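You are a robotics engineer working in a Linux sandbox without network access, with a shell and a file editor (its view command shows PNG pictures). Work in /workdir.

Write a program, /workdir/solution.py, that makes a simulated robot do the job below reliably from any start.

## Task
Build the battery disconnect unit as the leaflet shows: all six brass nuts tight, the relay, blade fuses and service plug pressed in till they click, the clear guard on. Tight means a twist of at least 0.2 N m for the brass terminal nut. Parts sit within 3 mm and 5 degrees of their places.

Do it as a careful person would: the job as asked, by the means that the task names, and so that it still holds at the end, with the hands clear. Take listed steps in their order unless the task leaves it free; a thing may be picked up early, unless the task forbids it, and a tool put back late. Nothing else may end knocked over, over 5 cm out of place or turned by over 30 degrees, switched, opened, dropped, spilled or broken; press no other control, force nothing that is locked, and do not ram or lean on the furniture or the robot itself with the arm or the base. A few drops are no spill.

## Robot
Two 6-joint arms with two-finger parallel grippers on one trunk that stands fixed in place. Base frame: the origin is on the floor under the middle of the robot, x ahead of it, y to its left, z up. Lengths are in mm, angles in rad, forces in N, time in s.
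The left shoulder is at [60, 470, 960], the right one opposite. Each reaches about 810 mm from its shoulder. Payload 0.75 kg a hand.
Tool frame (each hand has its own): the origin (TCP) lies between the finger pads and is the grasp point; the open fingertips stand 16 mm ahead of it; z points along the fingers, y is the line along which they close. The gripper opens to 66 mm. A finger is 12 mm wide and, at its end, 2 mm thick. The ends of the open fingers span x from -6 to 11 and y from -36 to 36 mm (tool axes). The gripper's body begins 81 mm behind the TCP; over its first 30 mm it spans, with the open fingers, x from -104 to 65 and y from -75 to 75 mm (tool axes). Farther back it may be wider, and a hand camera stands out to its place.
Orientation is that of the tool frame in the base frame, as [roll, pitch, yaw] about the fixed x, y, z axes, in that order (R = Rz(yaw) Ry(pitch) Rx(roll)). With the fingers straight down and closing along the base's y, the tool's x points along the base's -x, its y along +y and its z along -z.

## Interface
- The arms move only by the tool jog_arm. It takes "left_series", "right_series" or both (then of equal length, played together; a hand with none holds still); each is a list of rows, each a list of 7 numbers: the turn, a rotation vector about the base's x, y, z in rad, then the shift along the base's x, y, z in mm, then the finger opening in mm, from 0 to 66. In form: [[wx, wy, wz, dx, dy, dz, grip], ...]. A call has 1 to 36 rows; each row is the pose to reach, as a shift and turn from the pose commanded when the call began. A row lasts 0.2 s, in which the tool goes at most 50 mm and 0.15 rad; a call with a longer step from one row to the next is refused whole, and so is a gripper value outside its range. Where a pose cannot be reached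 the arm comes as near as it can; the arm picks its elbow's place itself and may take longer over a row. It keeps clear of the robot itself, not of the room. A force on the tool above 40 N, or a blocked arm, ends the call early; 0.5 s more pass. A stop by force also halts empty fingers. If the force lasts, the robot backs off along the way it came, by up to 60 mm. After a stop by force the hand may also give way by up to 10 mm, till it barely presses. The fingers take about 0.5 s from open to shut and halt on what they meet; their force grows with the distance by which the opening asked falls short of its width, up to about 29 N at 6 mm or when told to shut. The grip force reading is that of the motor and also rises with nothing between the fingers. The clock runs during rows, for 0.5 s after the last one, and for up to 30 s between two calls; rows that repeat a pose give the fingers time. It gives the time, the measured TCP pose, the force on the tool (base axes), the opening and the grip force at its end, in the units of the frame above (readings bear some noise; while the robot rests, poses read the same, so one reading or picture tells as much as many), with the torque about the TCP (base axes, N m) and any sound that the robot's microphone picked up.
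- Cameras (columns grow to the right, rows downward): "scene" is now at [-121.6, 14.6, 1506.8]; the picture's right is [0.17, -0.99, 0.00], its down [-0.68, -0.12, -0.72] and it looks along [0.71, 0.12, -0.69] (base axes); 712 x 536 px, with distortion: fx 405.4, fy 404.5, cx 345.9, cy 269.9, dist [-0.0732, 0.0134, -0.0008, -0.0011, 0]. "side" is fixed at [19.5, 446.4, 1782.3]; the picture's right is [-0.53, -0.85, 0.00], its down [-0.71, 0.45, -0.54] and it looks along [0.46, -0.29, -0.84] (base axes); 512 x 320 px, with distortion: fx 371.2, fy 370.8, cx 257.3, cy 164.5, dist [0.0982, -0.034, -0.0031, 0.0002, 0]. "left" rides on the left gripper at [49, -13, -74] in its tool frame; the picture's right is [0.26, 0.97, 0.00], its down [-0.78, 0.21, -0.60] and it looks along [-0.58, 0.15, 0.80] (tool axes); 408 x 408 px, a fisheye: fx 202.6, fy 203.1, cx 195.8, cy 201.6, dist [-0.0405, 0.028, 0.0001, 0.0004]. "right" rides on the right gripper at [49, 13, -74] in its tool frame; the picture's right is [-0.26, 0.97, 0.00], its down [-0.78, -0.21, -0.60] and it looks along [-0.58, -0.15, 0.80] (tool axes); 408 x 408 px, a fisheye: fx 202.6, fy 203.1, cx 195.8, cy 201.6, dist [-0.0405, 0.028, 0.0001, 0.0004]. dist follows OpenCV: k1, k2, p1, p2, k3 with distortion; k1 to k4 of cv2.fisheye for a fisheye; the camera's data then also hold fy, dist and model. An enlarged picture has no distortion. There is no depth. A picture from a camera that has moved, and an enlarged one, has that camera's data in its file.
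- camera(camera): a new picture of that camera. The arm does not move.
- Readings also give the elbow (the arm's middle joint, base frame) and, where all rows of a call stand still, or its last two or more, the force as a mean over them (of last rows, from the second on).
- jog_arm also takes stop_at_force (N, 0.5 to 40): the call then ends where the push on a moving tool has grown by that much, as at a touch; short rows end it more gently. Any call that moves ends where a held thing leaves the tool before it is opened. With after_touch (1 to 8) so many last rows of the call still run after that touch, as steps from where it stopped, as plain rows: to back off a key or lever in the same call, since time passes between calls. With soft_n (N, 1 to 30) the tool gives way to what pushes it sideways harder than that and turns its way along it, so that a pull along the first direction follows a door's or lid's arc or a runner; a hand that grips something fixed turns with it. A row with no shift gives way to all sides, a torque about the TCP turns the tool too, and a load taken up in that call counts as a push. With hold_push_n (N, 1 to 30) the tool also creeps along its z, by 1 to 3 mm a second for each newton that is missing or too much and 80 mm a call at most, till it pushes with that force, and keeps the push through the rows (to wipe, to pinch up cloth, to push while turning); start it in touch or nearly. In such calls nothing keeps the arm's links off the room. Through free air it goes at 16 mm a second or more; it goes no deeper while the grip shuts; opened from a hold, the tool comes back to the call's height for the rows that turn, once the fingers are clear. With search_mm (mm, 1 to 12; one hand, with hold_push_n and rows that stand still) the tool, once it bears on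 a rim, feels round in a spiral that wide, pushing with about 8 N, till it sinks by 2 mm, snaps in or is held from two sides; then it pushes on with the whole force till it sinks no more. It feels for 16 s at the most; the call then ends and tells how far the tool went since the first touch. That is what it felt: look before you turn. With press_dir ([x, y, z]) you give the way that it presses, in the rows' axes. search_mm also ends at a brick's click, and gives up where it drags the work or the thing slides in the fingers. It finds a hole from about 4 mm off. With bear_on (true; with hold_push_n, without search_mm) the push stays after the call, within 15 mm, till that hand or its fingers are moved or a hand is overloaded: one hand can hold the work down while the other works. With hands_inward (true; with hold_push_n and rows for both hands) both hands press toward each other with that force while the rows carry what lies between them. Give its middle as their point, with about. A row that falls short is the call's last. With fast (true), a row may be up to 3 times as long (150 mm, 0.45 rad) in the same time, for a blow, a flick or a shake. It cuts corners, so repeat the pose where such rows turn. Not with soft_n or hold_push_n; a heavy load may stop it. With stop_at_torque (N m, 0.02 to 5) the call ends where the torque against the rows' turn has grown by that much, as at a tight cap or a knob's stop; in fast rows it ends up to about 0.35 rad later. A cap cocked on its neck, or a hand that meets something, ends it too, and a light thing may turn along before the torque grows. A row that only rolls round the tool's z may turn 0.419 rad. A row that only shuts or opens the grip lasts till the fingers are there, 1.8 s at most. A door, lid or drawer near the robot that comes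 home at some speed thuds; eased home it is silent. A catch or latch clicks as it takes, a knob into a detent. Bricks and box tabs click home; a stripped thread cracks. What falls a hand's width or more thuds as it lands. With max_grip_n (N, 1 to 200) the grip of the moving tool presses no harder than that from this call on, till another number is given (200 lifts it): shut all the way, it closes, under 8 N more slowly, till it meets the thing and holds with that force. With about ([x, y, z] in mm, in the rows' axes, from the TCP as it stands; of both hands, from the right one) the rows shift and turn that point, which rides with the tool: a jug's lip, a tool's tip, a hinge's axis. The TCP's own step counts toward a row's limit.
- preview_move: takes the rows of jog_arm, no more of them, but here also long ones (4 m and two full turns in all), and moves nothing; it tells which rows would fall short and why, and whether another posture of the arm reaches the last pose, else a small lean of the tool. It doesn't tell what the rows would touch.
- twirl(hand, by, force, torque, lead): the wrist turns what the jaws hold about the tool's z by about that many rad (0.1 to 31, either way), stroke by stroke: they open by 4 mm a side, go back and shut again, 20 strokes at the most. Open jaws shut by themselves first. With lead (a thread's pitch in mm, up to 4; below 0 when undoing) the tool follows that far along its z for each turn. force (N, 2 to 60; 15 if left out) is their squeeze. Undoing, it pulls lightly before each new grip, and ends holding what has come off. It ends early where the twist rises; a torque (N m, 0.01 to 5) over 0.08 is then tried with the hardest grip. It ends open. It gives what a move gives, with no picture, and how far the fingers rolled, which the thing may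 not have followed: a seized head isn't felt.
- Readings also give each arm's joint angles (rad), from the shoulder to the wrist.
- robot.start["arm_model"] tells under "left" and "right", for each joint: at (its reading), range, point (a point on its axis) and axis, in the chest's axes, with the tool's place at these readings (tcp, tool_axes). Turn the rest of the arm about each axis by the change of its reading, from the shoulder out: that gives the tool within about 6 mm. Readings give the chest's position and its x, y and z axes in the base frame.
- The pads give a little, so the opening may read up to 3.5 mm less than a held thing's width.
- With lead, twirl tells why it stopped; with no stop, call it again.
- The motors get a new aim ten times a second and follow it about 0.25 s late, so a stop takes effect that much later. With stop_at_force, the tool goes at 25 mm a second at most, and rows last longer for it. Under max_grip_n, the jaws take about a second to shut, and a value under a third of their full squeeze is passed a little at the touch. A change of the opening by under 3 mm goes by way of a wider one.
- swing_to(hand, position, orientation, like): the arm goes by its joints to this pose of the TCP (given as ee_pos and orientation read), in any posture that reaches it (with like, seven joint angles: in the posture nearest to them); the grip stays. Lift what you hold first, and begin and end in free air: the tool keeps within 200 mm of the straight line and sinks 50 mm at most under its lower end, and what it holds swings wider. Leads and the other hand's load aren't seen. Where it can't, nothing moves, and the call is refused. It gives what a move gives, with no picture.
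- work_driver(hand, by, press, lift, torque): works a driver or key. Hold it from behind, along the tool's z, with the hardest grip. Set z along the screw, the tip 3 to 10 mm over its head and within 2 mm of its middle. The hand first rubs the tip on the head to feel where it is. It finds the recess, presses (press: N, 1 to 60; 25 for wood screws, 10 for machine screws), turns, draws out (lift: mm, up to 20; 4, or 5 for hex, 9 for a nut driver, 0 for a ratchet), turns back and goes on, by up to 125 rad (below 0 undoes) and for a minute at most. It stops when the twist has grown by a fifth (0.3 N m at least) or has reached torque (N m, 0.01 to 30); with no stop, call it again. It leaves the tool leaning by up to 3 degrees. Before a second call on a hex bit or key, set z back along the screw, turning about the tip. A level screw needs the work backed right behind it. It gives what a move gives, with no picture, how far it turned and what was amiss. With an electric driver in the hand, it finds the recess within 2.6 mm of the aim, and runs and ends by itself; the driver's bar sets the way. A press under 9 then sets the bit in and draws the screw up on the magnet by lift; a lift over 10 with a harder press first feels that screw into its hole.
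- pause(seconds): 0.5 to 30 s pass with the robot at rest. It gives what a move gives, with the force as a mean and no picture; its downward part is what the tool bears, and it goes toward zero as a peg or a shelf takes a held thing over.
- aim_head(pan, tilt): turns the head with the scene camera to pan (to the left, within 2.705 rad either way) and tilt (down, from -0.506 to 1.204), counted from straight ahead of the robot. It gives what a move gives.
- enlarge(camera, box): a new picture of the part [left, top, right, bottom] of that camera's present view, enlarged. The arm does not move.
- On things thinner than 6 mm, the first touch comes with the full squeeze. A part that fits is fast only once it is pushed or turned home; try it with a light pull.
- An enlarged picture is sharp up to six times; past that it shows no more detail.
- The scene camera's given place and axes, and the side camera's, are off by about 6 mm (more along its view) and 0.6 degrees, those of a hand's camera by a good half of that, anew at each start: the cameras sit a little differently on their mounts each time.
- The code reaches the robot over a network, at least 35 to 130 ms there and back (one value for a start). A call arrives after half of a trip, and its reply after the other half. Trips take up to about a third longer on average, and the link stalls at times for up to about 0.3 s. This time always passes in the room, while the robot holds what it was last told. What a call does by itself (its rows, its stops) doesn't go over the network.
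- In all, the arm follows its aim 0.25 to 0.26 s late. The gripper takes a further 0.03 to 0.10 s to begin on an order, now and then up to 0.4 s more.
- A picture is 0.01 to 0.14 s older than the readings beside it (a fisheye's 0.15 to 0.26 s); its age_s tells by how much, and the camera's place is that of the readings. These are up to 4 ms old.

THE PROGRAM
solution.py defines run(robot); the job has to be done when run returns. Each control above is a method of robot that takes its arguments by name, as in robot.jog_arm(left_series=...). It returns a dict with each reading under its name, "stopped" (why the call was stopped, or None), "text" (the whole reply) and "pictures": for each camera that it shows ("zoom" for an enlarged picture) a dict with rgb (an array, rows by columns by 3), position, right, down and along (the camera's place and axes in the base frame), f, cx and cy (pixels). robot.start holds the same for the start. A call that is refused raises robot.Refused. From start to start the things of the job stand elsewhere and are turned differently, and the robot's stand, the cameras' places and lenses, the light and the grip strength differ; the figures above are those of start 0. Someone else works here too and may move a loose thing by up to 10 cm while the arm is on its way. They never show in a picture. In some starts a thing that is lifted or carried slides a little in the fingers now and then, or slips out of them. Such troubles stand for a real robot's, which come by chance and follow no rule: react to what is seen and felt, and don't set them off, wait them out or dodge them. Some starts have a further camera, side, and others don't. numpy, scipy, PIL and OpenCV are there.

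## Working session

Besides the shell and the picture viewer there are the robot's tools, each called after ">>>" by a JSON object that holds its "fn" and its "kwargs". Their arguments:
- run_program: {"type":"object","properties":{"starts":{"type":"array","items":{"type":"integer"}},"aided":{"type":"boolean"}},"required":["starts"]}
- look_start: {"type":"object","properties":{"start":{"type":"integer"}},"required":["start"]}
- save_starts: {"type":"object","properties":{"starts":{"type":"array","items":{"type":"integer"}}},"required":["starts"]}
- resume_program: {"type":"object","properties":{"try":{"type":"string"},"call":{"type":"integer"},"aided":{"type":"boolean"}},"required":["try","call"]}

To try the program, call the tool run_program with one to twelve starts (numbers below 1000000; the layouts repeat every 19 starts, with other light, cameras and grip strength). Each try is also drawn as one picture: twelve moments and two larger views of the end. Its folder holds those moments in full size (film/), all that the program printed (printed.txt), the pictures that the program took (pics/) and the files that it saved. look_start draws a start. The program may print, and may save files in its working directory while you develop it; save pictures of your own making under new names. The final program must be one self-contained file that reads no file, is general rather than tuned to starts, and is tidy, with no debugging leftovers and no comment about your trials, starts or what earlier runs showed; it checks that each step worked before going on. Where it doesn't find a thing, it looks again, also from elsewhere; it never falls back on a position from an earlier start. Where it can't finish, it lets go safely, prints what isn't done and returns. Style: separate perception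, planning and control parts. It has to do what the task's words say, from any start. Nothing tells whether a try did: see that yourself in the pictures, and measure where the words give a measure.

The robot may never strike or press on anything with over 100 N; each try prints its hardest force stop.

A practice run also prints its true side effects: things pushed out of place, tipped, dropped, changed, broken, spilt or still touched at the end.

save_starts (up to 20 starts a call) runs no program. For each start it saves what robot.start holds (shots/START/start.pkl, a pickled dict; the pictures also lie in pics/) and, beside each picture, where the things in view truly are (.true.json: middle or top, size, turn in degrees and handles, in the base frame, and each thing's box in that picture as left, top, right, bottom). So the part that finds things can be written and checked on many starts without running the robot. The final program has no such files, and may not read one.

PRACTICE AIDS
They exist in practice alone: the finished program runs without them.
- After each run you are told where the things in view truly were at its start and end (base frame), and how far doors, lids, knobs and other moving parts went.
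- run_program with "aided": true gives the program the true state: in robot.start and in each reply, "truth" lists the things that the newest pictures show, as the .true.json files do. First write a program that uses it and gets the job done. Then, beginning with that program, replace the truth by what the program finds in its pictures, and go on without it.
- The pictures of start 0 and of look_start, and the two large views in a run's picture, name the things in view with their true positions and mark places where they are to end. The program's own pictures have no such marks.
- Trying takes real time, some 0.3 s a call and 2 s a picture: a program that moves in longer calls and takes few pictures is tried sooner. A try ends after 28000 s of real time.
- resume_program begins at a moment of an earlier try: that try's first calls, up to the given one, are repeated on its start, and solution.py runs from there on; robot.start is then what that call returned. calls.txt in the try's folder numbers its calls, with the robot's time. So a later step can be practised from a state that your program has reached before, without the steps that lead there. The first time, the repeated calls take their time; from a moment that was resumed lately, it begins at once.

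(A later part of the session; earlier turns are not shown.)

View /workdir/tmp/m1.png

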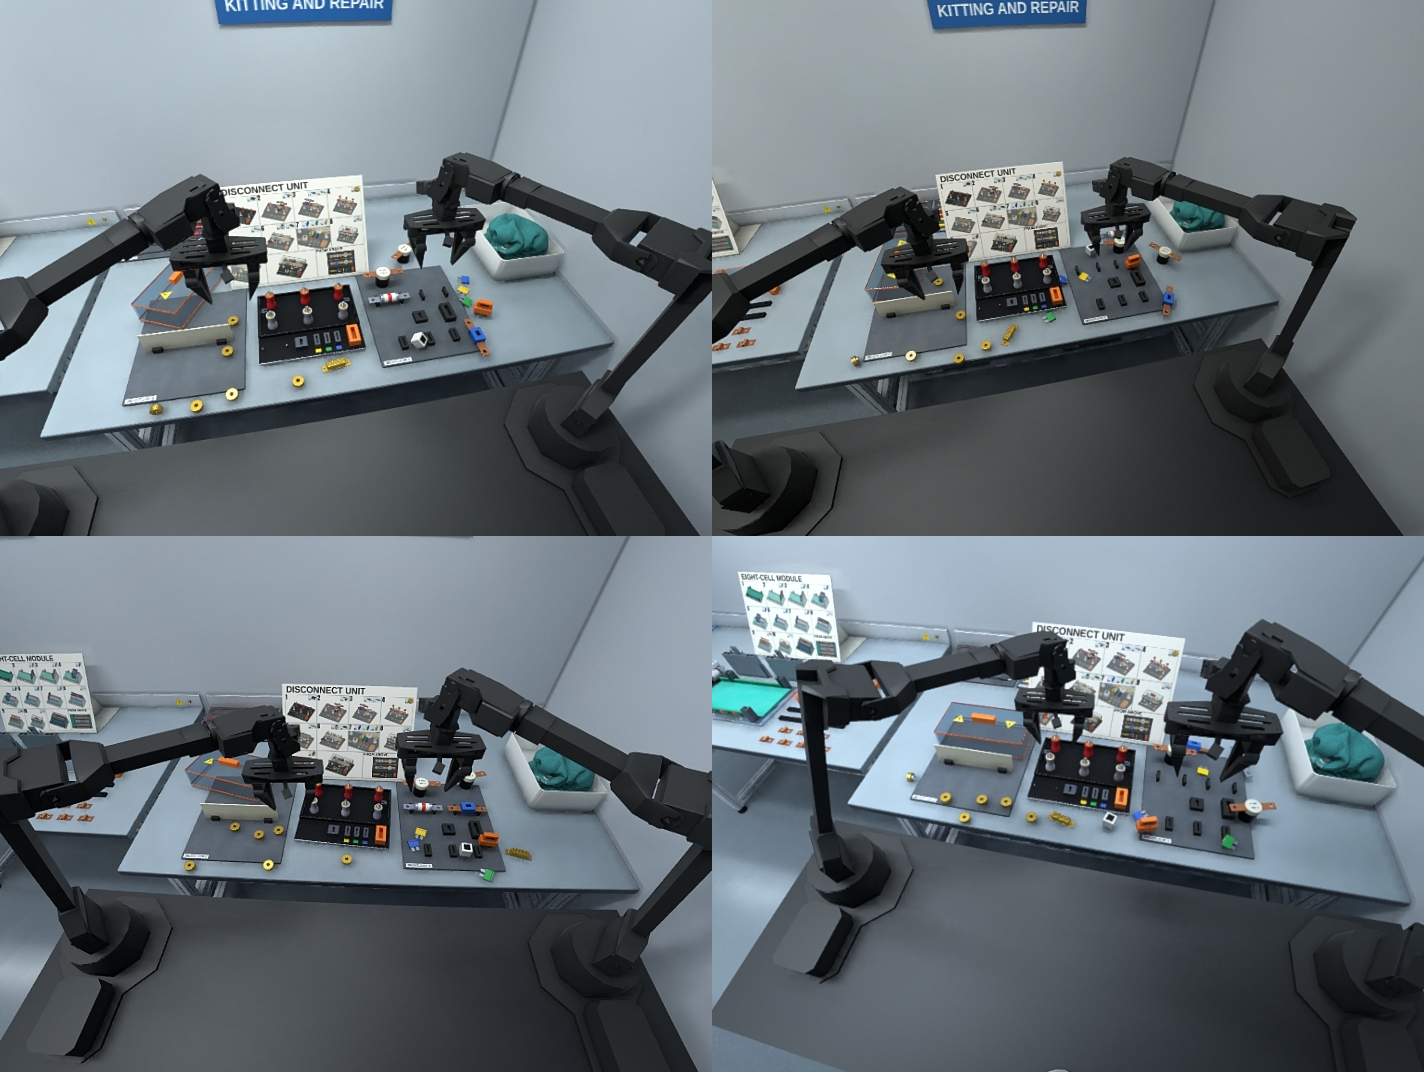

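```bash
cd /workdir; cat > solution.py <<'EOF'
import os, time, sys, pickle
import numpy as np
from scipy.spatial.transform import Rotation as Rot

def run(robot):
    print(os.getcwd(), os.cpu_count(), os.path.exists('/workdir/tmp'), sys.version)
    log = []
    def call(name, **k):
        t = time.time()
        r = getattr(robot, name)(**k)
        print(name, 'real %.2f' % (time.time() - t), 'clock', r.get('clock'), 'stopped', r.get('stopped'), list(r['pictures']), 
              r.get('left_ee_pos'), r.get('left_orientation'), r.get('left_ft_force'), r.get('left_ft_torque'))
        log.append((name, k, {a: b for a, b in r.items() if a != 'pictures'}))
        return r
    def line(d, w=(0, 0, 0), g=66, n=None):
        d = np.array(d, float); w = np.array(w, float)
        n = n or int(max(1, np.ceil(np.linalg.norm(d) / 40), np.ceil(np.linalg.norm(w) / 0.12)))
        return [list(w * (i + 1) / n) + list(d * (i + 1) / n) + [g] for i in range(n)]
    r = call('jog_arm', left_series=line([0, 0, 0]))
    print(r['text'])
    r = call('jog_arm', left_series=line([100, -50, -100]))
    r = call('camera', camera='left')
    print(r['text'])
    r = call('enlarge', camera='left', box=[100, 100, 300, 300])
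    print(r['text'], {k: v for k, v in r["pictures"]["zoom"].items() if k != "rgb"}, r["pictures"]["zoom"]["rgb"].shape)
    for ax in range(3):
        for s in [1, 1, 1, 1, 1, 1, -1, -1, -1, -1, -1, -1, -1, -1]:
            d = np.zeros(3); d[ax] = s
            print(d, end=' ')
            call('jog_arm', left_series=line(d))
    r = call('preview_move', left_series=[[0, 0, 0, 100, -100, -50, 66], [0, 0, 0, 150, -150, -50, 66], [0, 0, 0, 200, -200, -50, 66]])
    print(r['text'])
    r = call('jog_arm', left_series=line([0, 0, 0], g=0, n=3))
    r = call('camera', camera='left')
    r = call('enlarge', camera='left', box=[100, 100, 300, 300])
    r = call('aim_head', pan=0.0, tilt=0.8)
    print(r['text'])
    r = call('pause', seconds=10)
    print(r['text'])
    pickle.dump(log, open('log.pkl', 'wb'))
EOF
```

```text
(no output)
```

>>> {"fn": "run_program", "kwargs": {"starts": [0], "aided": true}}

```text
start 0: the program ran to its end; ended at 50 s after 52 calls; force stops 0; side effects: none; picture: runs/003_start0/film.png
truly, at the start (base frame, mm): disconnect unit chassis middle [588.0, 76.0, 778.0], turned -88.0 degrees; contactor middle [703.0, -162.0, 773.0], turned -90.0 degrees; contactor middle [703.0, -298.0, 773.0], turned -90.0 degrees; main fuse middle [566.0, -408.0, 753.0], turned 20.0 degrees; current sensor middle [628.0, -298.0, 768.0], turned -90.0 degrees; barrier plate middle [569.0, 380.0, 780.0], turned -90.0 degrees; precharge resistor middle [428.0, -198.0, 757.0], turned -83.0 degrees; clear touch guard middle [676.0, 380.0, 795.0], turned -90.0 degrees; brass terminal nut middle [553.0, 530.0, 751.0], turned -11.0 degrees; brass terminal nut middle [473.0, 260.0, 756.0], turned 155.0 degrees; brass terminal nut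 middle [412.0, 151.0, 748.0], turned -79.0 degrees; brass terminal nut middle [466.0, 530.0, 749.0], turned -82.0 degrees; brass terminal nut middle [398.0, 313.0, 748.0], turned 39.0 degrees; brass terminal nut middle [417.0, 553.0, 748.0], turned -175.0 degrees; precharge relay middle [764.0, -340.0, 758.0], turned -170.0 degrees; yellow blade fuse middle [421.0, -279.0, 752.0], turned 0.0 degrees
truly, at the end (base frame, mm): disconnect unit chassis middle [588.0, 76.0, 778.0], turned -88.0 degrees; contactor middle [703.0, -162.0, 773.0], turned -90.0 degrees; contactor middle [703.0, -298.0, 773.0], turned -90.0 degrees; main fuse middle [566.0, -408.0, 753.0], turned 20.0 degrees; current sensor middle [628.0, -298.0, 768.0], turned -90.0 degrees; barrier plate middle [569.0, 380.0, 780.0], turned -90.0 degrees; precharge resistor middle [428.0, -198.0, 757.0], turned -83.0 degrees; clear touch guard middle [676.0, 380.0, 795.0], turned -90.0 degrees; brass terminal nut middle [553.0, 530.0, 751.0], turned -11.0 degrees; brass terminal nut middle [473.0, 260.0, 756.0], turned 155.0 degrees; brass terminal nut middle [412.0, 151.0, 748.0], turned -79.0 degrees; brass terminal nut middle [466.0, 530.0, 749.0], turned -82.0 degrees; brass terminal nut middle [398.0, 313.0, 748.0], turned 39.0 degrees; brass terminal nut middle [417.0, 553.0, 748.0], turned -175.0 degrees; precharge relay middle [764.0, -340.0, 758.0], turned -170.0 degrees; yellow blade fuse middle [421.0, -279.0, 752.0], turned 0.0 degrees
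] [3.135, -0.011, 3.138] [5.0, -2.8, 3.9] [0.22, 0.31, 0.01]
[ 0.  0. -1.] jog_arm real 0.32 clock 36.1 stopped None [] [447.3, 178.3, 902.7] [3.137, -0.009, 3.138] [6.9, -6.8, 4.1] [0.21, 0.28, 0.03]
preview_move real 0.12 clock None stopped None [] None None None None
left hand would fall short: row 1, 2, 3 (row 1: joint 2 at its end (1 is at the shoulder); short by 28.0 mm and 0.0 rad; no clear posture reaches the last pose from here)
jog_arm real 0.61 clock 37.8 stopped None [] [447.4, 178.4, 902.3] [3.137, -0.009, 3.14] [6.7, -6.4, 3.4] [0.18, 0.11, 0.01]
camera real 0.58 clock None stopped None ['left'] None None None None
enlarge real 0.39 clock None stopped None ['zoom'] None None None None
aim_head real 0.69 clock 39.2 stopped None [] [447.5, 178.9, 902.0] [3.135, -0.009, 3.14] [2.0, -0.9, 1.9] [0.0, 0.15, 0.03]
clock: 39.2
left_ee_pos: [447.5, 178.9, 902.0]
left_orientation: [3.135, -0.009, 3.14]
left_ft_force: [2.0, -0.9, 1.9]
left_ft_torque: [0.0, 0.15, 0.03]
left_gripper_width: 0.0
left_finger_force: 22.1
left_joint angles: [0.644, 0.518, 0.0, 1.356, 0.0, 1.279, 0.641]
left_elbow: [220.0, 351.0, 1191.4]
right_ee_pos: [278.5, -619.2, 987.1]
right_orientation: [3.124, -0.024, 3.141]
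right_ft_force: [0.1, -0.4, 0.3]
right_ft_torque: [-0.01, -0.03, 0.0]
right_gripper_width: 66.1
right_finger_force: 0.0
right_joint angles: [-0.599, -0.257, 0.0, 2.093, 0.0, 1.337, -0.599]
right_elbow: [42.5, -458.0, 1264.4]
chest position: [-0.1, 0.2, 959.9]
chest axes: [[1.0, 0.0, 0.0], [0.0, 1.0, 0.0], [0.0, 0.0, 1.0]]
head pan, tilt: [0.0, 0.798]
pause real 3.39 clock 49.8 stopped None [] [446.9, 179.4, 901.1] [3.133, -0.009, 3.138] [0.1, 0.9, 0.2] [0.0, 0.11, 0.03]
clock: 49.8
left_ee_pos: [446.9, 179.4, 901.1]
left_orientation: [3.133, -0.009, 3.138]
left_ft_force: [0.1, 0.9, 0.2]
left_mean force: [0.67, -0.27, 1.38]
left_ft_torque: [0.0, 0.11, 0.03]
left_gripper_width: 0.0
left_finger_force: 22.5
left_joint angles: [0.646, 0.518, 0.0, 1.358, -0.002, 1.279, 0.642]
left_elbow: [217.9, 351.4, 1191.1]
right_ee_pos: [278.5, -619.2, 987.1]
right_orientation: [3.124, -0.024, 3.141]
right_ft_force: [-0.6, -0.4, 0.9]
right_mean force: [-0.09, 0.1, -0.01]
right_ft_torque: [0.03, 0.04, -0.01]
right_gripper_width: 66.1
right_finger_force: 0.1
right_joint angles: [-0.599, -0.257, 0.0, 2.093, 0.0, 1.337, -0.599]
right_elbow: [42.5, -458.0, 1264.4]
chest position: [-0.1, 0.2, 959.9]
chest axes: [[1.0, 0.0, 0.0], [0.0, 1.0, 0.0], [0.0, 0.0, 1.0]]
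head pan, tilt: [0.0, 0.798]
```

```bash
cd /workdir; d=$(ls -d runs/* | tail -1); ls $d $d/pics; cat $d/printed.txt | cut -c1-260
```

```text
runs/003_start0:
calls.txt
film
film.png
log.pkl
pics
printed.txt
solution.py

runs/003_start0/pics:
000_left.json
000_left.png
000_right.json
000_right.png
000_scene.json
000_scene.png
000_side.json
000_side.png
003_left.json
003_left.png
004_zoom.json
004_zoom.png
055_left.json
055_left.png
056_zoom.json
056_zoom.png
/workdir/runs/003_start0 2 True 3.13.15 (main, Aug  5 2026, 12:25:43) [GCC 15.3.0]
jog_arm real 0.43 clock 0.8 stopped None [] [349.2, 229.9, 1005.3] [3.137, -0.009, 3.14] [-2.8, 1.7, -2.6] [-0.04, -0.21, -0.01]
clock: 0.8
left_ee_pos: [349.2, 229.9, 1005.3]
left_orientation: [3.137, -0.009, 3.14]
left_ft_force: [-2.8, 1.7, -2.6]
left_mean force: [-2.33, 1.07, -1.82]
left_ft_torque: [-0.04, -0.21, -0.01]
left_gripper_width: 66.0
left_finger_force: 0.1
left_joint angles: [0.693, 0.077, 0.0, 1.662, 0.002, 1.415, 0.689]
left_elbow: [124.9, 418.2, 1255.0]
right_ee_pos: [278.6, -619.3, 986.8]
right_orientation: [3.126, -0.024, 3.141]
right_ft_force: [-2.2, 0.0, -2.2]
right_mean force: [-0.82, 0.61, -1.25]
right_ft_torque: [-0.14, -0.2, 0.02]
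right_gripper_width: 66.1
right_finger_force: 0.1
right_joint angles: [-0.599, -0.257, 0.0, 2.093, 0.0, 1.335, -0.599]
right_elbow: [42.5, -458.0, 1264.4]
left joints allow a turn about the tool's z of: [3.665, -2.269]
chest position: [-0.1, 0.2, 959.9]
chest axes: [[1.0, 0.0, 0.0], [0.0, 1.0, 0.0], [0.0, 0.0, 1.0]]
head pan, tilt: [0.169, 0.763]
jog_arm real 0.57 clock 2.2 stopped None [] [445.1, 182.0, 909.1] [3.135, -0.012, 3.14] [-14.5, 11.0, -1.3] [0.31, 0.23, 0.02]
camera real 0.57 clock None stopped None ['left'] None None None None
taken
enlarge real 0.56 clock None stopped None ['zoom'] None None None None
1.65 times; it has an f, cx and cy of its own {'position': array([399. , 167.5, 982. ]), 'right': array([-0.2539,  0.9672,  0.0084]), 'down': array([0.7836, 0.2006, 0.5879]), 'along': array([ 0.567 ,  0.1558, -0.8089]), 'f': 335.1, 'cx': 193.3, 'cy': 207.8, 'a
[1. 0. 0.] jog_arm real 0.32 clock 3.1 stopped None [] [448.0, 181.1, 908.5] [3.136, -0.009, 3.14] [-17.3, 10.8, -0.8] [0.14, 0.03, -0.01]
[1. 0. 0.] jog_arm real 0.32 clock 3.9 stopped None [] [448.5, 181.4, 908.6] [3.136, -0.009, 3.14] [-12.9, 8.6, 0.6] [0.18, 0.1, 0.01]
[1. 0. 0.] jog_arm real 0.32 clock 4.7 stopped None [] [449.7, 181.3, 907.5] [3.138, -0.009, 3.14] [-16.1, 11.5, -1.5] [0.12, -0.02, -0.01]
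[1. 0. 0.] jog_arm real 0.32 clock 5.5 stopped None [] [451.5, 180.6, 907.8] [3.14, -0.005, 3.138] [-17.6, 12.1, -2.6] [-0.14, -0.32, 0.03]
[1. 0. 0.] jog_arm real 0.62 clock 6.3 stopped None [] [452.4, 180.5, 907.1] [3.14, -0.007, 3.139] [-17.6, 11.8, -2.5] [-0.07, -0.26, 0.01]
[1. 0. 0.] jog_arm real 0.33 clock 7.1 stopped None [] [453.2, 181.5, 907.0] [3.14, -0.006, 3.138] [-14.2, 9.5, -1.0] [-0.04, -0.22, 0.02]
[-1.  0.  0.] jog_arm real 0.33 clock 7.9 stopped None [] [453.3, 181.4, 907.0] [3.14, -0.006, 3.14] [-12.9, 9.1, 0.6] [0.05, -0.05, -0.01]
[-1.  0.  0.] jog_arm real 0.31 clock 8.7 stopped None [] [453.4, 181.4, 907.0] [3.14, -0.006, 3.14] [-7.4, 4.8, 1.4] [0.14, 0.07, 0.0]
[-1.  0.  0.] jog_arm real 0.32 clock 9.5 stopped None [] [453.5, 181.3, 906.8] [3.14, -0.006, 3.14] [4.7, -2.8, 5.9] [0.32, 0.26, 0.01]
[-1.  0.  0.] jog_arm real 0.32 clock 10.3 stopped None [] [452.9, 181.4, 906.1] [3.139, -0.007, 3.138] [7.3, -4.3, 5.0] [0.26, 0.2, -0.08]
[-1.  0.  0.] jog_arm real 0.32 clock 11.1 stopped None [] [450.9, 181.4, 904.3] [3.136, -0.01, 3.138] [8.6, -4.4, 4.0] [0.3, 0.22, -0.05]
[-1.  0.  0.] jog_arm real 0.61 clock 11.9 stopped None [] [450.1, 181.6, 902.9] [3.134, -0.012, 3.138] [10.2, -5.6, 3.2] [0.31, 0.28, -0.07]
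[-1.  0.  0.] jog_arm real 0.32 clock 12.7 stopped None [] [448.9, 181.7, 901.3] [3.133, -0.014, 3.14] [10.2, -7.3, 3.1] [0.25, 0.24, -0.06]
[-1.  0.  0.] jog_arm real 0.32 clock 13.5 stopped None [] [448.3, 181.3, 900.9] [3.133, -0.014, 3.138] [6.8, -3.7, 3.6] [0.1, 0.27, -0.04]
[0. 1. 0.] jog_arm real 0.31 clock 14.3 stopped None [] [447.0, 182.1, 899.0] [3.129, -0.019, 3.14] [13.4, -8.9, 1.9] [0.22, 0.3, 0.0]
[0. 1. 0.] jog_arm real 0.33 clock 15.1 stopped None [] [446.3, 182.6, 897.6] [3.129, -0.021, 3.14] [13.2, -9.1, 0.6] [0.17, 0.32, 0.0]
[0. 1. 0.] jog_arm real 0.32 clock 15.9 stopped None [] [446.1, 182.8, 897.4] [3.128, -0.021, 3.14] [13.2, -10.4, 0.6] [0.15, 0.24, 0.0]
[0. 1. 0.] jog_arm real 0.32 clock 16.6 stopped None [] [444.9, 183.7, 895.8] [3.126, -0.024, 3.14] [14.7, -11.1, 1.0] [0.21, 0.31, 0.04]
[0. 1. 0.] jog_arm real 0.67 clock 17.6 stopped None [] [444.7, 184.7, 894.7] [3.126, -0.024, 3.14] [15.4, -12.5, 0.2] [0.21, 0.33, 0.01]
[0. 1. 0.] jog_arm real 0.32 clock 18.4 stopped None [] [444.5, 185.2, 894.3] [3.124, -0.026, 3.14] [14.9, -11.4, 1.1] [0.15, 0.34, 0.04]
[ 0. -1.  0.] jog_arm real 0.32 clock 19.2 stopped None [] [444.6, 185.9, 894.4] [3.124, -0.026, 3.14] [10.3, -7.7, -2.0] [0.05, 0.17, 0.03]
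[ 0. -1.  0.] jog_arm real 0.33 clock 20.0 stopped None [] [444.6, 185.9, 894.5] [3.124, -0.026, 3.14] [4.5, -3.7, -3.4] [-0.02, 0.04, 0.02]
[ 0. -1.  0.] jog_arm real 0.33 clock 20.8 stopped None [] [444.7, 185.8, 894.7] [3.126, -0.026, 3.138] [-6.1, 6.0, -5.9] [-0.24, -0.28, -0.03]
[ 0. -1.  0.] jog_arm real 0.38 clock 21.8 stopped None [] [445.3, 184.2, 896.1] [3.128, -0.021, 3.138] [-5.1, 5.5, -5.0] [-0.21, -0.22, -0.05]
[ 0. -1.  0.] jog_arm real 0.62 clock 22.6 stopped None [] [445.3, 184.0, 896.3] [3.128, -0.021, 3.138] [-0.6, 1.9, -4.6] [-0.17, -0.17, -0.01]
[ 0. -1.  0.] jog_arm real 0.31 clock 23.4 stopped None [] [445.0, 183.2, 896.5] [3.128, -0.021, 3.14] [-8.1, 7.0, -5.8] [-0.23, -0.27, -0.02]
[ 0. -1.  0.] jog_arm real 0.31 clock 24.2 stopped None [] [444.6, 181.7, 897.5] [3.129, -0.019, 3.14] [-10.3, 8.5, -5.5] [-0.26, -0.28, -0.02]
[ 0. -1.  0.] jog_arm real 0.31 clock 25.0 stopped None [] [444.9, 180.9, 898.8] [3.13, -0.018, 3.14] [-10.3, 8.8, -4.7] [-0.21, -0.25, -0.02]
[0. 0. 1.] jog_arm real 0.31 clock 25.8 stopped None [] [444.8, 180.8, 899.6] [3.129, -0.019, 3.14] [-9.9, 9.0, -4.8] [-0.26, -0.29, -0.02]
[0. 0. 1.] jog_arm real 0.31 clock 26.6 stopped None [] [444.8, 180.8, 899.8] [3.129, -0.019, 3.14] [-5.0, 4.7, -4.8] [-0.24, -0.29, -0.01]
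[0. 0. 1.] jog_arm real 0.31 clock 27.4 stopped None [] [444.8, 180.7, 900.0] [3.129, -0.019, 3.14] [-4.8, 4.1, -4.2] [-0.24, -0.26, -0.01]
[0. 0. 1.] jog_arm real 0.61 clock 28.2 stopped None [] [444.6, 180.5, 900.3] [3.127, -0.021, 3.14] [-9.3, 7.8, -5.5] [-0.25, -0.29, -0.01]
[0. 0. 1.] jog_arm real 0.32 clock 29.0 stopped None [] [444.7, 180.7, 901.3] [3.127, -0.021, 3.14] [-9.2, 7.4, -5.5] [-0.27, -0.29, -0.01]
[0. 0. 1.] jog_arm real 0.32 clock 29.8 stopped None [] [444.7, 180.7, 901.7] [3.127, -0.021, 3.14] [-9.3, 5.8, -6.8] [-0.27, -0.31, -0.03]
[ 0.  0. -1.] jog_arm real 0.31 clock 30.6 stopped None [] [445.2, 180.1, 902.5] [3.129, -0.019, 3.14] [-8.0, 5.8, -3.8] [-0.12, -0.1, -0.03]
[ 0.  0. -1.] jog_arm real 0.31 clock 31.4 stopped None [] [445.3, 179.9, 902.7] [3.129, -0.019, 3.14] [-7.2, 5.3, -2.6] [-0.03, 0.09, 0.0]
[ 0.  0. -1.] jog_arm real 0.32 clock 32.1 stopped None [] [445.4, 179.8, 902.9] [3.129, -0.019, 3.14] [-5.9, 4.9, -1.5] [0.1, 0.2, -0.03]
[ 0.  0. -1.] jog_arm real 0.32 clock 32.9 stopped None [] [445.9, 179.3, 903.1] [3.131, -0.017, 3.14] [-0.6, 0.2, -0.2] [0.13, 0.28, 0.02]
[ 0.  0. -1.] jog_arm real 0.62 clock 33.7 stopped None [] [446.2, 179.1, 903.1] [3.131, -0.016, 3.14] [-1.5, 1.5, 0.1] [0.23, 0.31, 0.0]
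[ 0.  0. -1.] jog_arm real 0.32 clock 34.5 stopped None [] [446.4, 178.8, 903.1] [3.133, -0.012, 3.14] [3.9, -2.2, 2.5] [0.21, 0.34, -0.03]
[ 0.  0. -1.] jog_arm real 0.31 clock 35.3 stopped None [] [446.8, 178.5, 903.0] [3.135, -0.011, 3.138] [5.0, -2.8, 3.9] [0.22, 0.31, 0.01]
[ 0.  0. -1.] jog_arm real 0.32 clock 36.1 stopped None [] [447.3, 178.3, 902.7] [3.137, -0.009, 3.138] [6.9, -6.8, 4.1] [0.21, 0.28, 0.03]
preview_move real 0.12 clock None stopped None [] None None None None
left hand would fall short: row 1, 2, 3 (row 1: joint 2 at its end (1 is at the shoulder); short by 28.0 mm and 0.0 rad; no clear posture reaches the last pose from here)
jog_arm real 0.61 clock 37.8 stopped None [] [447.4, 178.4, 902.3] [3.137, -0.009, 3.14] [6.7, -6.4, 3.4] [0.18, 0.11, 0.01]
camera real 0.58 clock None stopped None ['left'] None None None None
enlarge real 0.39 clock None stopped None ['zoom'] None None None None
aim_head real 0.69 clock 39.2 stopped None [] [447.5, 178.9, 902.0] [3.135, -0.009, 3.14] [2.0, -0.9, 1.9] [0.0, 0.15, 0.03]
clock: 39.2
left_ee_pos: [447.5, 178.9, 902.0]
left_orientation: [3.135, -0.009, 3.14]
left_ft_force: [2.0, -0.9, 1.9]
left_ft_torque: [0.0, 0.15, 0.03]
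left_gripper_width: 0.0
left_finger_force: 22.1
left_joint angles: [0.644, 0.518, 0.0, 1.356, 0.0, 1.279, 0.641]
left_elbow: [220.0, 351.0, 1191.4]
right_ee_pos: [278.5, -619.2, 987.1]
right_orientation: [3.124, -0.024, 3.141]
right_ft_force: [0.1, -0.4, 0.3]
right_ft_torque: [-0.01, -0.03, 0.0]
right_gripper_width: 66.1
right_finger_force: 0.0
right_joint angles: [-0.599, -0.257, 0.0, 2.093, 0.0, 1.337, -0.599]
right_elbow: [42.5, -458.0, 1264.4]
chest position: [-0.1, 0.2, 959.9]
chest axes: [[1.0, 0.0, 0.0], [0.0, 1.0, 0.0], [0.0, 0.0, 1.0]]
head pan, tilt: [0.0, 0.798]
pause real 3.39 clock 49.8 stopped None [] [446.9, 179.4, 901.1] [3.133, -0.009, 3.138] [0.1, 0.9, 0.2] [0.0, 0.11, 0.03]
clock: 49.8
left_ee_pos: [446.9, 179.4, 901.1]
left_orientation: [3.133, -0.009, 3.138]
left_ft_force: [0.1, 0.9, 0.2]
left_mean force: [0.67, -0.27, 1.38]
left_ft_torque: [0.0, 0.11, 0.03]
left_gripper_width: 0.0
left_finger_force: 22.5
left_joint angles: [0.646, 0.518, 0.0, 1.358, -0.002, 1.279, 0.642]
left_elbow: [217.9, 351.4, 1191.1]
right_ee_pos: [278.5, -619.2, 987.1]
right_orientation: [3.124, -0.024, 3.141]
right_ft_force: [-0.6, -0.4, 0.9]
right_mean force: [-0.09, 0.1, -0.01]
right_ft_torque: [0.03, 0.04, -0.01]
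right_gripper_width: 66.1
right_finger_force: 0.1
right_joint angles: [-0.599, -0.257, 0.0, 2.093, 0.0, 1.337, -0.599]
right_elbow: [42.5, -458.0, 1264.4]
chest position: [-0.1, 0.2, 959.9]
chest axes: [[1.0, 0.0, 0.0], [0.0, 1.0, 0.0], [0.0, 0.0, 1.0]]
head pan, tilt: [0.0, 0.798]
```

```bash
cd /workdir; cat > mont.py <<'EOF'
#!/usr/bin/env python3
"""montage: mont.py out.png cols size files..."""
import sys
from PIL import Image, ImageDraw
out, cols, size = sys.argv[1], int(sys.argv[2]), int(sys.argv[3])
fs = sys.argv[4:]
ims = []
for f in fs:
    im = Image.open(f).convert('RGB')
    s = size / im.width
    im = im.resize((size, int(im.height * s)), Image.LANCZOS)
    ImageDraw.Draw(im).text((3, 2), f.split('/')[-1][:-4], fill=(255, 255, 0))
    ims.append(im)
h = max(i.height for i in ims)
rows = (len(ims) + cols - 1) // cols
W = Image.new('RGB', (cols * size, rows * h))
for i, im in enumerate(ims):
    W.paste(im, ((i % cols) * size, (i // cols) * h))
W.save(out)
EOF
chmod +x mont.py; ./mont.py tmp/a.png 2 612 runs/003_start0/pics/{003_left,004_zoom,055_left,056_zoom}.png
```

```text
(no output)
```

View /workdir/tmp/a.png

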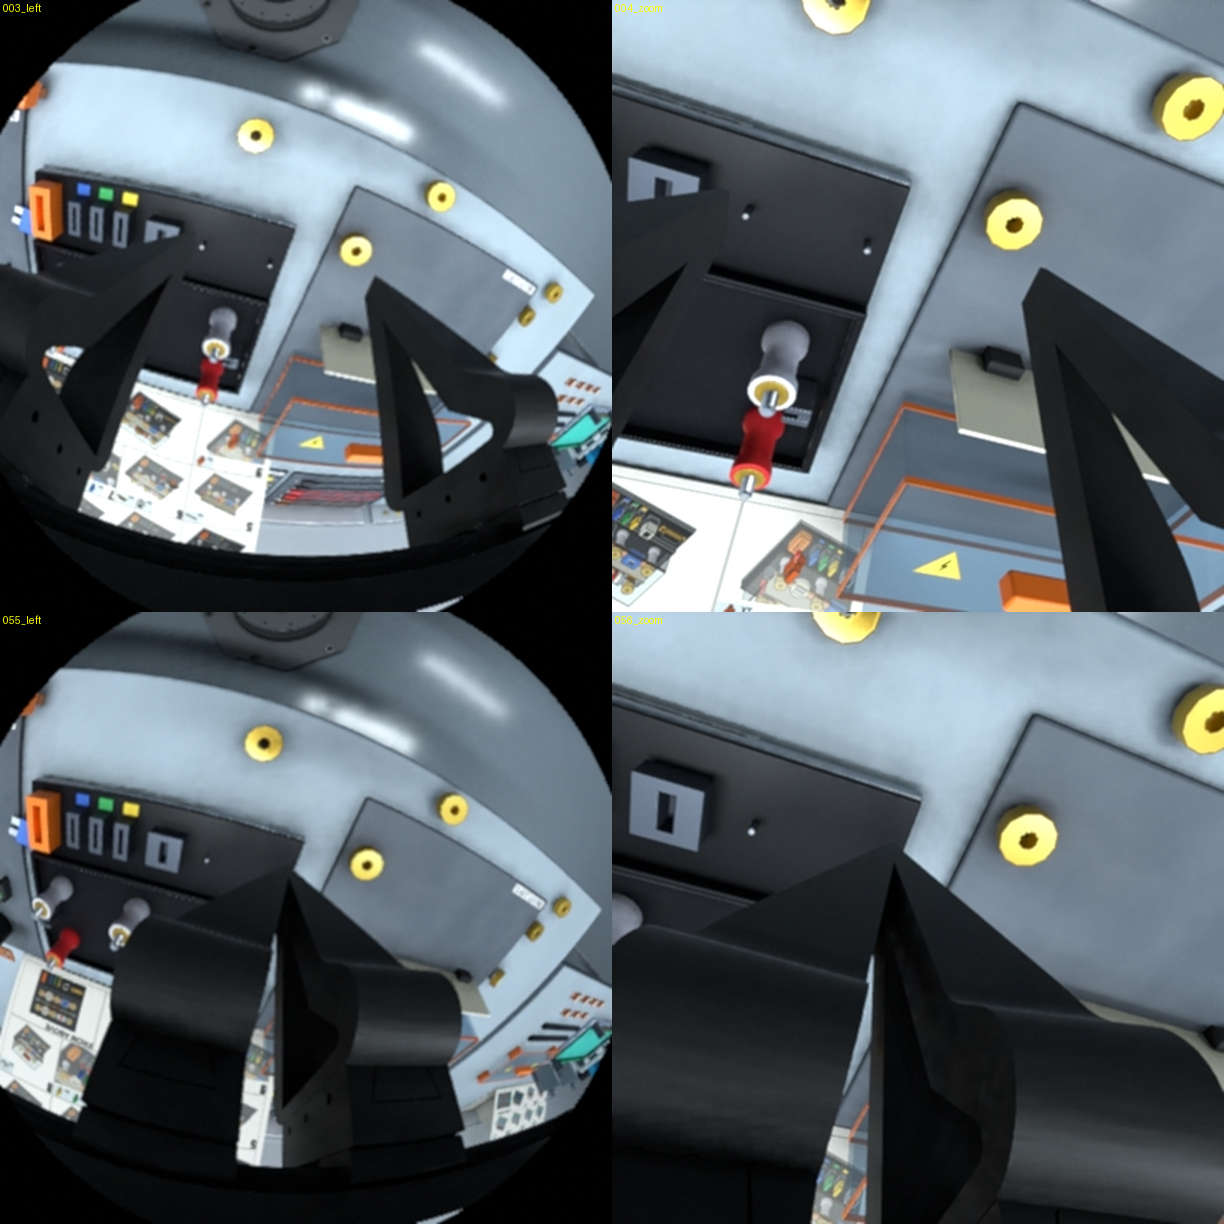

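>>> {"fn": "look_start", "kwargs": {"start": 10}}

```text
clock: 0.0
left_ee_pos: [339.8, 244.6, 1049.0]
left_orientation: [3.136, -0.007, 3.141]
left_ft_force: [-0.8, 0.6, 0.8]
left_ft_torque: [0.03, -0.03, -0.01]
left_gripper_width: 65.8
left_finger_force: 0.0
left_joint angles: [0.679, 0.007, 0.0, 1.6, 0.0, 1.545, 0.677]
left_elbow: [107.8, 432.6, 1258.5]
right_ee_pos: [340.8, -95.7, 1009.3]
right_orientation: [-3.131, -0.007, -3.14]
right_ft_force: [-0.7, -0.7, -0.3]
right_ft_torque: [0.0, -0.07, 0.0]
right_gripper_width: 65.9
right_finger_force: 0.0
right_joint angles: [0.927, 0.394, 0.0, 1.192, 0.0, 1.567, 0.925]
right_elbow: [163.7, -333.9, 1215.5]
chest position: [0.0, 0.0, 960.1]
chest axes: [[1.0, 0.0, 0.0], [0.0, 1.0, 0.0], [0.0, 0.0, 1.0]]
head pan, tilt: [0.08, 1.04]
pictures: runs/004_start10/pics/000_scene.png, runs/004_start10/pics/000_right.png, runs/004_start10/pics/000_left.png, runs/004_start10/pics/000_side.png
```

View /workdir/runs/004_start10/pics/000_scene.png

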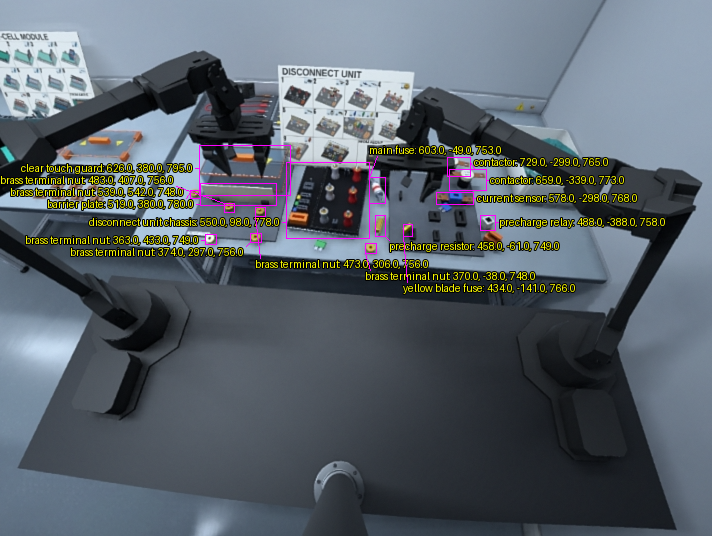

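```bash
mkdir -p /workdir/dev; cd /workdir; cat > dev/kin.py <<'EOF'
import numpy as np
from scipy.spatial.transform import Rotation as Rot
def Rx(a): c,s=np.cos(a),np.sin(a); return np.array([[1,0,0],[0,c,-s],[0,s,c]])
def Ry(a): c,s=np.cos(a),np.sin(a); return np.array([[c,0,s],[0,1,0],[-s,0,c]])
def Rz(a): c,s=np.cos(a),np.sin(a); return np.array([[c,-s,0],[s,c,0],[0,0,1]])
def TT(R=None,p=None):
    T=np.eye(4)
    if R is not None: T[:3,:3]=R
    if p is not None: T[:3,3]=p
    return T
SG={'left':-1,'right':1}
def chain(h,q):
    s=SG[h]
    p0=np.array([60,-470*s,960.])
    R0=Rz(s*q[0]); R1=R0@Ry(q[1]); p2=p0+R1@[60,0,300]; R2=R1@Ry(q[2]); R3=R2@Rz(s*q[3]); p4=p2+R2@[0,0,300]
    R4=R3@Ry(q[4]); R5=R4@Rz(s*q[5]); p=p4+R4@[0,0,200]
    ax=[s*R0[:,2],R0[:,1],R1[:,1],s*R2[:,2],R3[:,1],s*R4[:,2]]
    pt=[p0,p0,p2,p2,p4,p4]
    return TT(R5,p),np.array(ax),np.array(pt)
def fk(h,q): return chain(h,q)[0]
def jac(h,q):
    T,ax,pt=chain(h,q)
    return np.vstack([np.cross(ax,T[:3,3]-pt).T,ax.T])
def ik_near(h,T,q):
    q=np.array(q,float)
    for _ in range(30):
        C=fk(h,q); e=np.r_[T[:3,3]-C[:3,3],Rot.from_matrix(T[:3,:3]@C[:3,:3].T).as_rotvec()]
        q+=np.linalg.solve(jac(h,q),e)
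        if np.abs(e).max()<1e-7: break
    return q
def q6(r,h): return np.delete(np.array(r[h+'_joint angles'],float),2)
def pose(r,h): return TT(Rot.from_euler('xyz',r[h+'_orientation']).as_matrix(),r[h+'_ee_pos'])
EOF
cat > tmp/a.py <<'EOF'
import sys,pickle; sys.path.insert(0,'/workdir/dev')
from kin import *
np.set_printoptions(precision=1,suppress=True,linewidth=200)
for s in range(0,19,3):
    st=pickle.load(open(f'/workdir/shots/{s}/start.pkl','rb'))
    for h in ('left','right'):
        T=fk(h,q6(st,h)); P=pose(st,h); m=st['arm_model'][h]
        Ta=fk(h,np.delete(m['at'],2))
        print(s,h,T[:3,3]-P[:3,3],1000*Rot.from_matrix(T[:3,:3]@P[:3,:3].T).as_rotvec(),Ta[:3,3]-np.array(m['tcp'])-[0,0,960], m['point'][1], st['chest position'])
st=pickle.load(open('/workdir/shots/0/start.pkl','rb'))
log=pickle.load(open('/workdir/runs/003_start0/log.pkl','rb'))
h='left'; C=pose(st,h)
for name,k,r in log:
    if name=='jog_arm':
        C[:3,3]+=k['left_series'][-1][3:6]
    if 'clock' in r:
        q=q6(r,h); qc=ik_near(h,C,q); qr=ik_near(h,pose(r,h),q)
        J=jac(h,q); J[:3]/=1000
        tau=J.T@np.r_[r['left_ft_force'],r['left_ft_torque']]
        print(r['clock'],'qc-q',1000*(qc-q),'q',1000*(q-q6(st,h)),'tau',np.array2string(tau,precision=2))
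EOF
python3 tmp/a.py
```

```text
0 left [ 0.  -0.5 -0.9] [ 0.3  2.6 -2.4] [ 0.3 -0.3 -0.2] [60.0, 470.0, 0.0] [-0.1, 0.2, 959.9]
0 right [ 0.6 -0.3  0.1] [1.  0.3 0.8] [ 0.3 -0.2 -0.1] [60.0, -470.0, 0.0] [-0.1, 0.2, 959.9]
3 left [ 0.1 -0.2 -0.2] [-0.8  1.1 -2.1] [ 0.2 -0.3 -0.4] [60.0, 470.0, 0.0] [0.1, -0.0, 960.1]
3 right [ 0.6  0.3 -0.4] [-1.4  1.6  0.6] [ 0.2  0.3 -0.3] [60.0, -470.0, 0.0] [0.1, -0.0, 960.1]
6 left [ 0.2 -0.3 -0.6] [-0.2  2.4 -1.5] [ 0.3 -0.3 -0.3] [60.0, 470.0, 0.0] [0.1, -0.1, 960.0]
6 right [-0.   0.7  0. ] [ 1.6 -2.   2.4] [ 0.2  0.3 -0.3] [60.0, -470.0, 0.0] [0.1, -0.1, 960.0]
9 left [ 0.3 -0.6 -0.5] [ 0.1 -0.9 -1.4] [ 0.2 -0.4 -0.4] [60.0, 470.0, 0.0] [0.1, 0.0, 959.9]
9 right [0.4 0.3 0. ] [ 0.3 -0.4  0.4] [ 0.2  0.2 -0.3] [60.0, -470.0, 0.0] [0.1, 0.0, 959.9]
12 left [-0.  -0.1 -0.8] [ 1.7  1.2 -1.4] [ 0.4 -0.2 -0.3] [60.0, 470.0, 0.0] [-0.1, 0.2, 960.1]
12 right [-0.   0.1 -0.6] [-0.5  2.8  0.3] [ 0.2  0.3 -0.5] [60.0, -470.0, 0.0] [-0.1, 0.2, 960.1]
15 left [ 0.2 -0.9  0.1] [-2.8 -1.1 -2.4] [ 0.2 -0.3 -0.3] [60.0, 470.0, 0.0] [0.1, 0.1, 959.8]
15 right [ 0.5  0.3 -0. ] [1.6 0.2 0.6] [ 0.1  0.4 -0.4] [60.0, -470.0, 0.0] [0.1, 0.1, 959.8]
18 left [ 0.3 -0.4  0.2] [-0.1  0.1  0.6] [ 0.3 -0.2 -0.4] [60.0, 470.0, 0.0] [-0.0, -0.1, 959.9]
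18 right [ 0.7 -0.3 -0.6] [-1.1  1.4 -1.6] [ 0.1  0.4 -0.4] [60.0, -470.0, 0.0] [-0.0, -0.1, 959.9]
0.8 qc-q [-0.3 -3.   0.8 -3.4  0.1  2.3] q [0. 0. 0. 2. 0. 0.] tau [ 0.19  0.65  1.39 -0.01  0.45 -0.01]
2.2 qc-q [ -1.4  14.5 -13.1  -4.   -5.7   0.5] q [ -51.  424. -302.    2. -120.  -50.] tau [-0.07  1.93  5.94 -0.13  4.01  0.02]
3.1 qc-q [ 0.4 10.3 -6.8 -4.  -3.7  3.3] q [ -54.  431. -313.    2. -120.  -54.] tau [ 0.82  1.55  6.12  0.22  4.17 -0.01]
3.9 qc-q [ -0.9  13.  -11.5  -4.   -1.8   2.1] q [ -54.  431. -313.    2. -120.  -54.] tau [0.38 0.7  4.42 0.07 3.29 0.01]
4.7 qc-q [ -0.1  10.8 -11.2  -4.    2.1   1.9] q [ -56.  436. -318.    2. -122.  -55.] tau [ 0.18  1.83  6.12 -0.05  4.01 -0.01]
5.5 qc-q [ 0.7  9.6 -9.  -4.   4.1  2.7] q [ -58.  440. -325.    2. -122.  -57.] tau [0.32 2.05 6.46 0.07 3.93 0.03]
6.3 qc-q [-0.5  9.4 -9.7 -4.1  4.1  3.4] q [ -58.  443. -329.    2. -120.  -59.] tau [0.46 2.09 6.47 0.09 3.98 0.01]
7.1 qc-q [  1.3  12.2 -14.5  -4.1   6.    4.2] q [ -61.  443. -329.    2. -120.  -61.] tau [0.34 1.19 4.93 0.05 3.21 0.02]
7.9 qc-q [ 2.5  9.4 -9.7 -4.1  4.1  5.4] q [ -61.  443. -329.    2. -120.  -61.] tau [ 0.15  0.53  4.29 -0.02  3.15 -0.01]
8.7 qc-q [ 3.7  4.6 -5.  -4.   2.1  6.7] q [ -61.  445. -329.    2. -120.  -61.] tau [ 0.25 -0.07  2.24  0.03  1.9   0.  ]
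9.5 qc-q [ 4.9  1.8 -0.2 -4.   2.1  7.9] q [ -61.  445. -329.    2. -122.  -61.] tau [-0.26 -2.78 -2.84 -0.19 -0.68  0.01]
10.3 qc-q [ 4.1 -1.   2.5 -4.   1.2  9.1] q [ -59.  445. -327.    2. -123.  -61.] tau [-0.34 -2.58 -3.52 -0.27 -1.36 -0.08]
11.1 qc-q [ 4.4 -3.7  0.2 -4.   1.3  8.3] q [ -58.  445. -320.    2. -125.  -59.] tau [-0.71 -2.13 -3.52 -0.42 -1.54 -0.05]
11.9 qc-q [ 5.6 -6.5  0.9 -4.   1.3  7.5] q [ -58.  445. -316.    2. -127.  -57.] tau [-0.68 -1.81 -3.82 -0.39 -1.89 -0.07]
12.7 qc-q [ 4.8 -9.2 -1.5 -4.   2.4  6.8] q [ -56.  445. -309.    2. -130.  -55.] tau [-0.04 -1.91 -4.17 -0.11 -2.15 -0.06]
13.5 qc-q [  4.  -12.    3.2  -4.    0.5   8. ] q [ -54.  445. -309.    2. -130.  -55.] tau [-0.49 -1.92 -2.96 -0.14 -1.24 -0.04]
14.3 qc-q [  2.4 -14.   -0.4  -4.    1.1   5.3] q [ -54.  445. -302.    2. -132.  -54.] tau [-0.42 -1.54 -4.85 -0.16 -2.83  0.  ]
15.1 qc-q [  0.7 -16.   -1.9  -4.    3.7   3.7] q [ -54.  445. -297.    2. -136.  -54.] tau [-0.28 -0.94 -4.51 -0.05 -2.84 -0.  ]
15.9 qc-q [ -0.9 -18.1  -0.5  -4.    2.3   2.1] q [ -54.  445. -295.    2. -136.  -54.] tau [ 0.22 -1.08 -4.82  0.11 -3.07 -0.  ]
16.6 qc-q [ -2.6 -18.1  -2.1  -4.    1.9   0.4] q [ -54.  443. -290.    2. -137.  -54.] tau [ 0.02 -1.29 -5.33  0.06 -3.3   0.04]
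17.6 qc-q [ -2.2 -20.1  -3.7  -4.1   4.5  -0.3] q [ -56.  443. -285.    2. -141.  -55.] tau [ 0.41 -1.   -5.53  0.2  -3.57  0.01]
18.4 qc-q [ -3.9 -22.1  -2.4  -4.1   3.2   0.1] q [ -56.  443. -283.    2. -141.  -57.] tau [ 0.1  -1.4  -5.51  0.15 -3.38  0.04]
19.2 qc-q [ -0.2 -20.1  -5.7  -4.1   4.5   1.7] q [ -58.  443. -283.    2. -141.  -57.] tau [ 0.01  0.27 -3.09  0.08 -2.42  0.03]
20.0 qc-q [  1.4 -18.1 -11.1  -4.    5.9   3.4] q [ -58.  443. -281.    2. -141.  -57.] tau [ 0.13  1.26 -0.77  0.1  -1.17  0.02]
20.8 qc-q [  3.1 -14.1 -12.5  -4.    7.3   5.1] q [ -58.  441. -283.    2. -141.  -57.] tau [-0.55  3.01  3.78 -0.22  1.29 -0.03]
21.8 qc-q [  2.7 -12.  -11.9  -4.    8.7   4.7] q [ -56.  441. -287.    2. -141.  -55.] tau [-0.61  2.57  3.27 -0.25  1.15 -0.05]
22.6 qc-q [  4.4 -10.  -14.4  -4.   10.1   6.3] q [ -56.  441. -288.    2. -141.  -55.] tau [-0.55  2.08  1.52 -0.2   0.06 -0.01]
23.4 qc-q [  4.   -8.  -17.8  -4.    9.5   7. ] q [ -54.  441. -288.    2. -139.  -54.] tau [-0.35  3.11  4.41 -0.14  1.75 -0.02]
24.2 qc-q [  2.7  -5.9 -17.3  -4.   11.    4.6] q [ -51.  441. -292.    2. -139.  -50.] tau [-0.28  3.1   5.08 -0.09  2.26 -0.02]
25.0 qc-q [  2.3  -3.9 -17.8  -3.9   9.4   4.3] q [ -49.  441. -295.    2. -136.  -48.] tau [-0.39  2.77  4.95 -0.16  2.36 -0.02]
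25.8 qc-q [  2.3  -4.9 -15.5  -3.9   8.2   4.3] q [ -49.  441. -299.    2. -132.  -48.] tau [-0.58  2.73  4.85 -0.22  2.25 -0.02]
26.6 qc-q [  2.3  -5.9 -17.3  -3.9   8.9   4.2] q [ -49.  441. -299.    2. -130.  -48.] tau [-0.35  2.35  2.96 -0.13  0.96 -0.01]
27.4 qc-q [  2.3  -6.9 -17.   -3.9  11.7   4.2] q [ -49.  441. -301.    2. -130.  -48.] tau [-0.18  2.05  2.66 -0.05  0.89 -0.01]
28.2 qc-q [  2.3  -7.9 -18.8  -3.9  11.5   4.2] q [ -49.  441. -301.    2. -127.  -48.] tau [-0.3   2.99  4.69 -0.11  2.01 -0.01]
29.0 qc-q [  2.3  -8.9 -17.6  -3.9  10.3   4.2] q [ -49.  441. -304.    2. -123.  -48.] tau [-0.18  2.95  4.57 -0.04  1.94 -0.01]
29.8 qc-q [  2.3  -9.9 -17.4  -3.9  12.1   4.2] q [ -49.  441. -306.    2. -122.  -48.] tau [ 0.49  3.51  4.66  0.2   1.74 -0.03]
30.6 qc-q [  2.3  -8.9 -12.6  -3.9   7.3   4.2] q [ -49.  441. -309.    2. -120.  -48.] tau [ 0.11  2.25  3.77  0.05  1.8  -0.03]
31.4 qc-q [  2.3  -7.9 -10.8  -3.9   4.5   4.2] q [ -49.  441. -309.    2. -120.  -48.] tau [ 0.04  1.82  3.37  0.09  1.83 -0.  ]
32.1 qc-q [ 2.3 -6.9 -7.  -3.9  1.7  4.2] q [ -49.  441. -311.    2. -120.  -48.] tau [-0.15  1.38  2.85 -0.04  1.74 -0.03]
32.9 qc-q [ 2.3 -5.9 -5.3 -3.9  0.9  4.2] q [ -49.  441. -311.    2. -122.  -48.] tau [0.08 0.43 0.53 0.11 0.42 0.02]
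33.7 qc-q [ 2.3 -4.9 -3.5 -3.9 -0.8  4.3] q [ -49.  441. -311.    2. -123.  -48.] tau [-0.14  0.46  0.96 -0.06  0.81  0.  ]
34.5 qc-q [ 2.3 -3.9 -1.8 -3.9  0.4  4.3] q [ -49.  441. -311.    2. -127.  -48.] tau [-0.25 -1.07 -1.59 -0.08 -0.48 -0.03]
35.3 qc-q [ 2.3 -2.8 -0.1 -3.9  0.6  4.3] q [ -49.  441. -311.    2. -130.  -48.] tau [-0.38 -1.84 -2.37 -0.13 -0.75  0.01]
36.1 qc-q [ 2.3 -1.8 -0.4 -3.9  1.9  4.3] q [ -49.  441. -309.    2. -134.  -48.] tau [ 0.59 -2.19 -3.59  0.26 -1.56  0.03]
37.8 qc-q [ 2.3 -1.8 -1.4 -3.9  3.9  4.3] q [ -49.  441. -308.    2. -136.  -48.] tau [ 0.52 -1.99 -3.43  0.14 -1.64  0.01]
39.2 qc-q [ 2.3 -1.8 -3.4 -1.9  3.9  4.3] q [ -49.  441. -306.    0. -136.  -48.] tau [-0.26 -0.93 -1.04  0.   -0.3   0.03]
49.8 qc-q [ 0.3 -1.8 -5.4  0.1  3.9  3.3] q [ -47.  441. -304.   -2. -136.  -47.] tau [-0.41  0.02  0.17 -0.08  0.18  0.03]
```

```bash
cd /workdir; cat > dev/hx.py <<'EOF'
"""dev harness for experiments"""
import pickle, time, sys
import numpy as np
from kin import *
class H:
    def __init__(s, robot):
        s.robot=robot; s.log=[]; s.r=robot.start
        s.C={h:pose(s.r,h) for h in ('left','right')}
        s.g={h:66. for h in s.C}
        s.log.append(('start',{},robot.start,None))
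    def call(s,name,tag=None,**k):
        r=getattr(s.robot,name)(**k)
        if 'clock' in r: s.r=r
        s.log.append((name,k,r,tag))
        return r
    def rows(s,h,T,g=None,step=40,n=None):
        d=T[:3,3]-s.C[h][:3,3]; w=Rot.from_matrix(T[:3,:3]@s.C[h][:3,:3].T).as_rotvec()
        n=n or int(max(1,np.ceil(np.linalg.norm(d)/step),np.ceil(np.linalg.norm(w)/0.12)))
        g=s.g[h] if g is None else g
        s.C[h]=T.copy(); s.g[h]=g
        return [[float(v) for v in np.r_[w*(i+1)/n,d*(i+1)/n,g]] for i in range(n)]
    def go(s,h,T,g=None,step=40,n=None,tag=None,**k):
        return s.call('jog_arm',tag=tag,**{h+'_series':s.rows(h,T,g,step,n)},**k)
    def park(s):
        R=Ry(np.pi)
        s.call('jog_arm',left_series=s.rows('left',TT(R,[270,610,1020]),n=18),right_series=s.rows('right',TT(R,[270,-610,1020]),n=18))
    def save(s): pickle.dump(s.log,open('log.pkl','wb'))
EOF
cat > solution.py <<'EOF'
import sys; sys.path.insert(0,'/workdir/dev')
from hx import *
def run(robot):
    h=H(robot)
    h.park()
    h.call('aim_head',pan=0.0,tilt=0.85)
    p=h.call('camera',camera='scene')['pictures']['scene']
    P=np.array([[x,y,z] for x in (270,830) for y in (-600,640) for z in (740,800)])-p['position']
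    u=P@p['right']/(P@p['along'])*p['f']*0.97+p['cx']; v=P@p['down']/(P@p['along'])*p['f']*0.97+p['cy']
    u0,u1,v0,v1=max(0,u.min()),min(712,u.max()),v.min(),v.max()
    nu=int(np.ceil((u1-u0-116)/106))+1; nv=int(np.ceil((v1-v0-87)/78))+1
    for b in np.linspace(v0,v1-87,nv):
        for a in np.linspace(u0,u1-116,nu):
            h.call('enlarge',camera='scene',box=[int(a),int(b),int(a)+116,int(b)+87])
    print(nu,nv,u0,u1,v0,v1)
    h.save()
EOF
```

```text
(no output)
```

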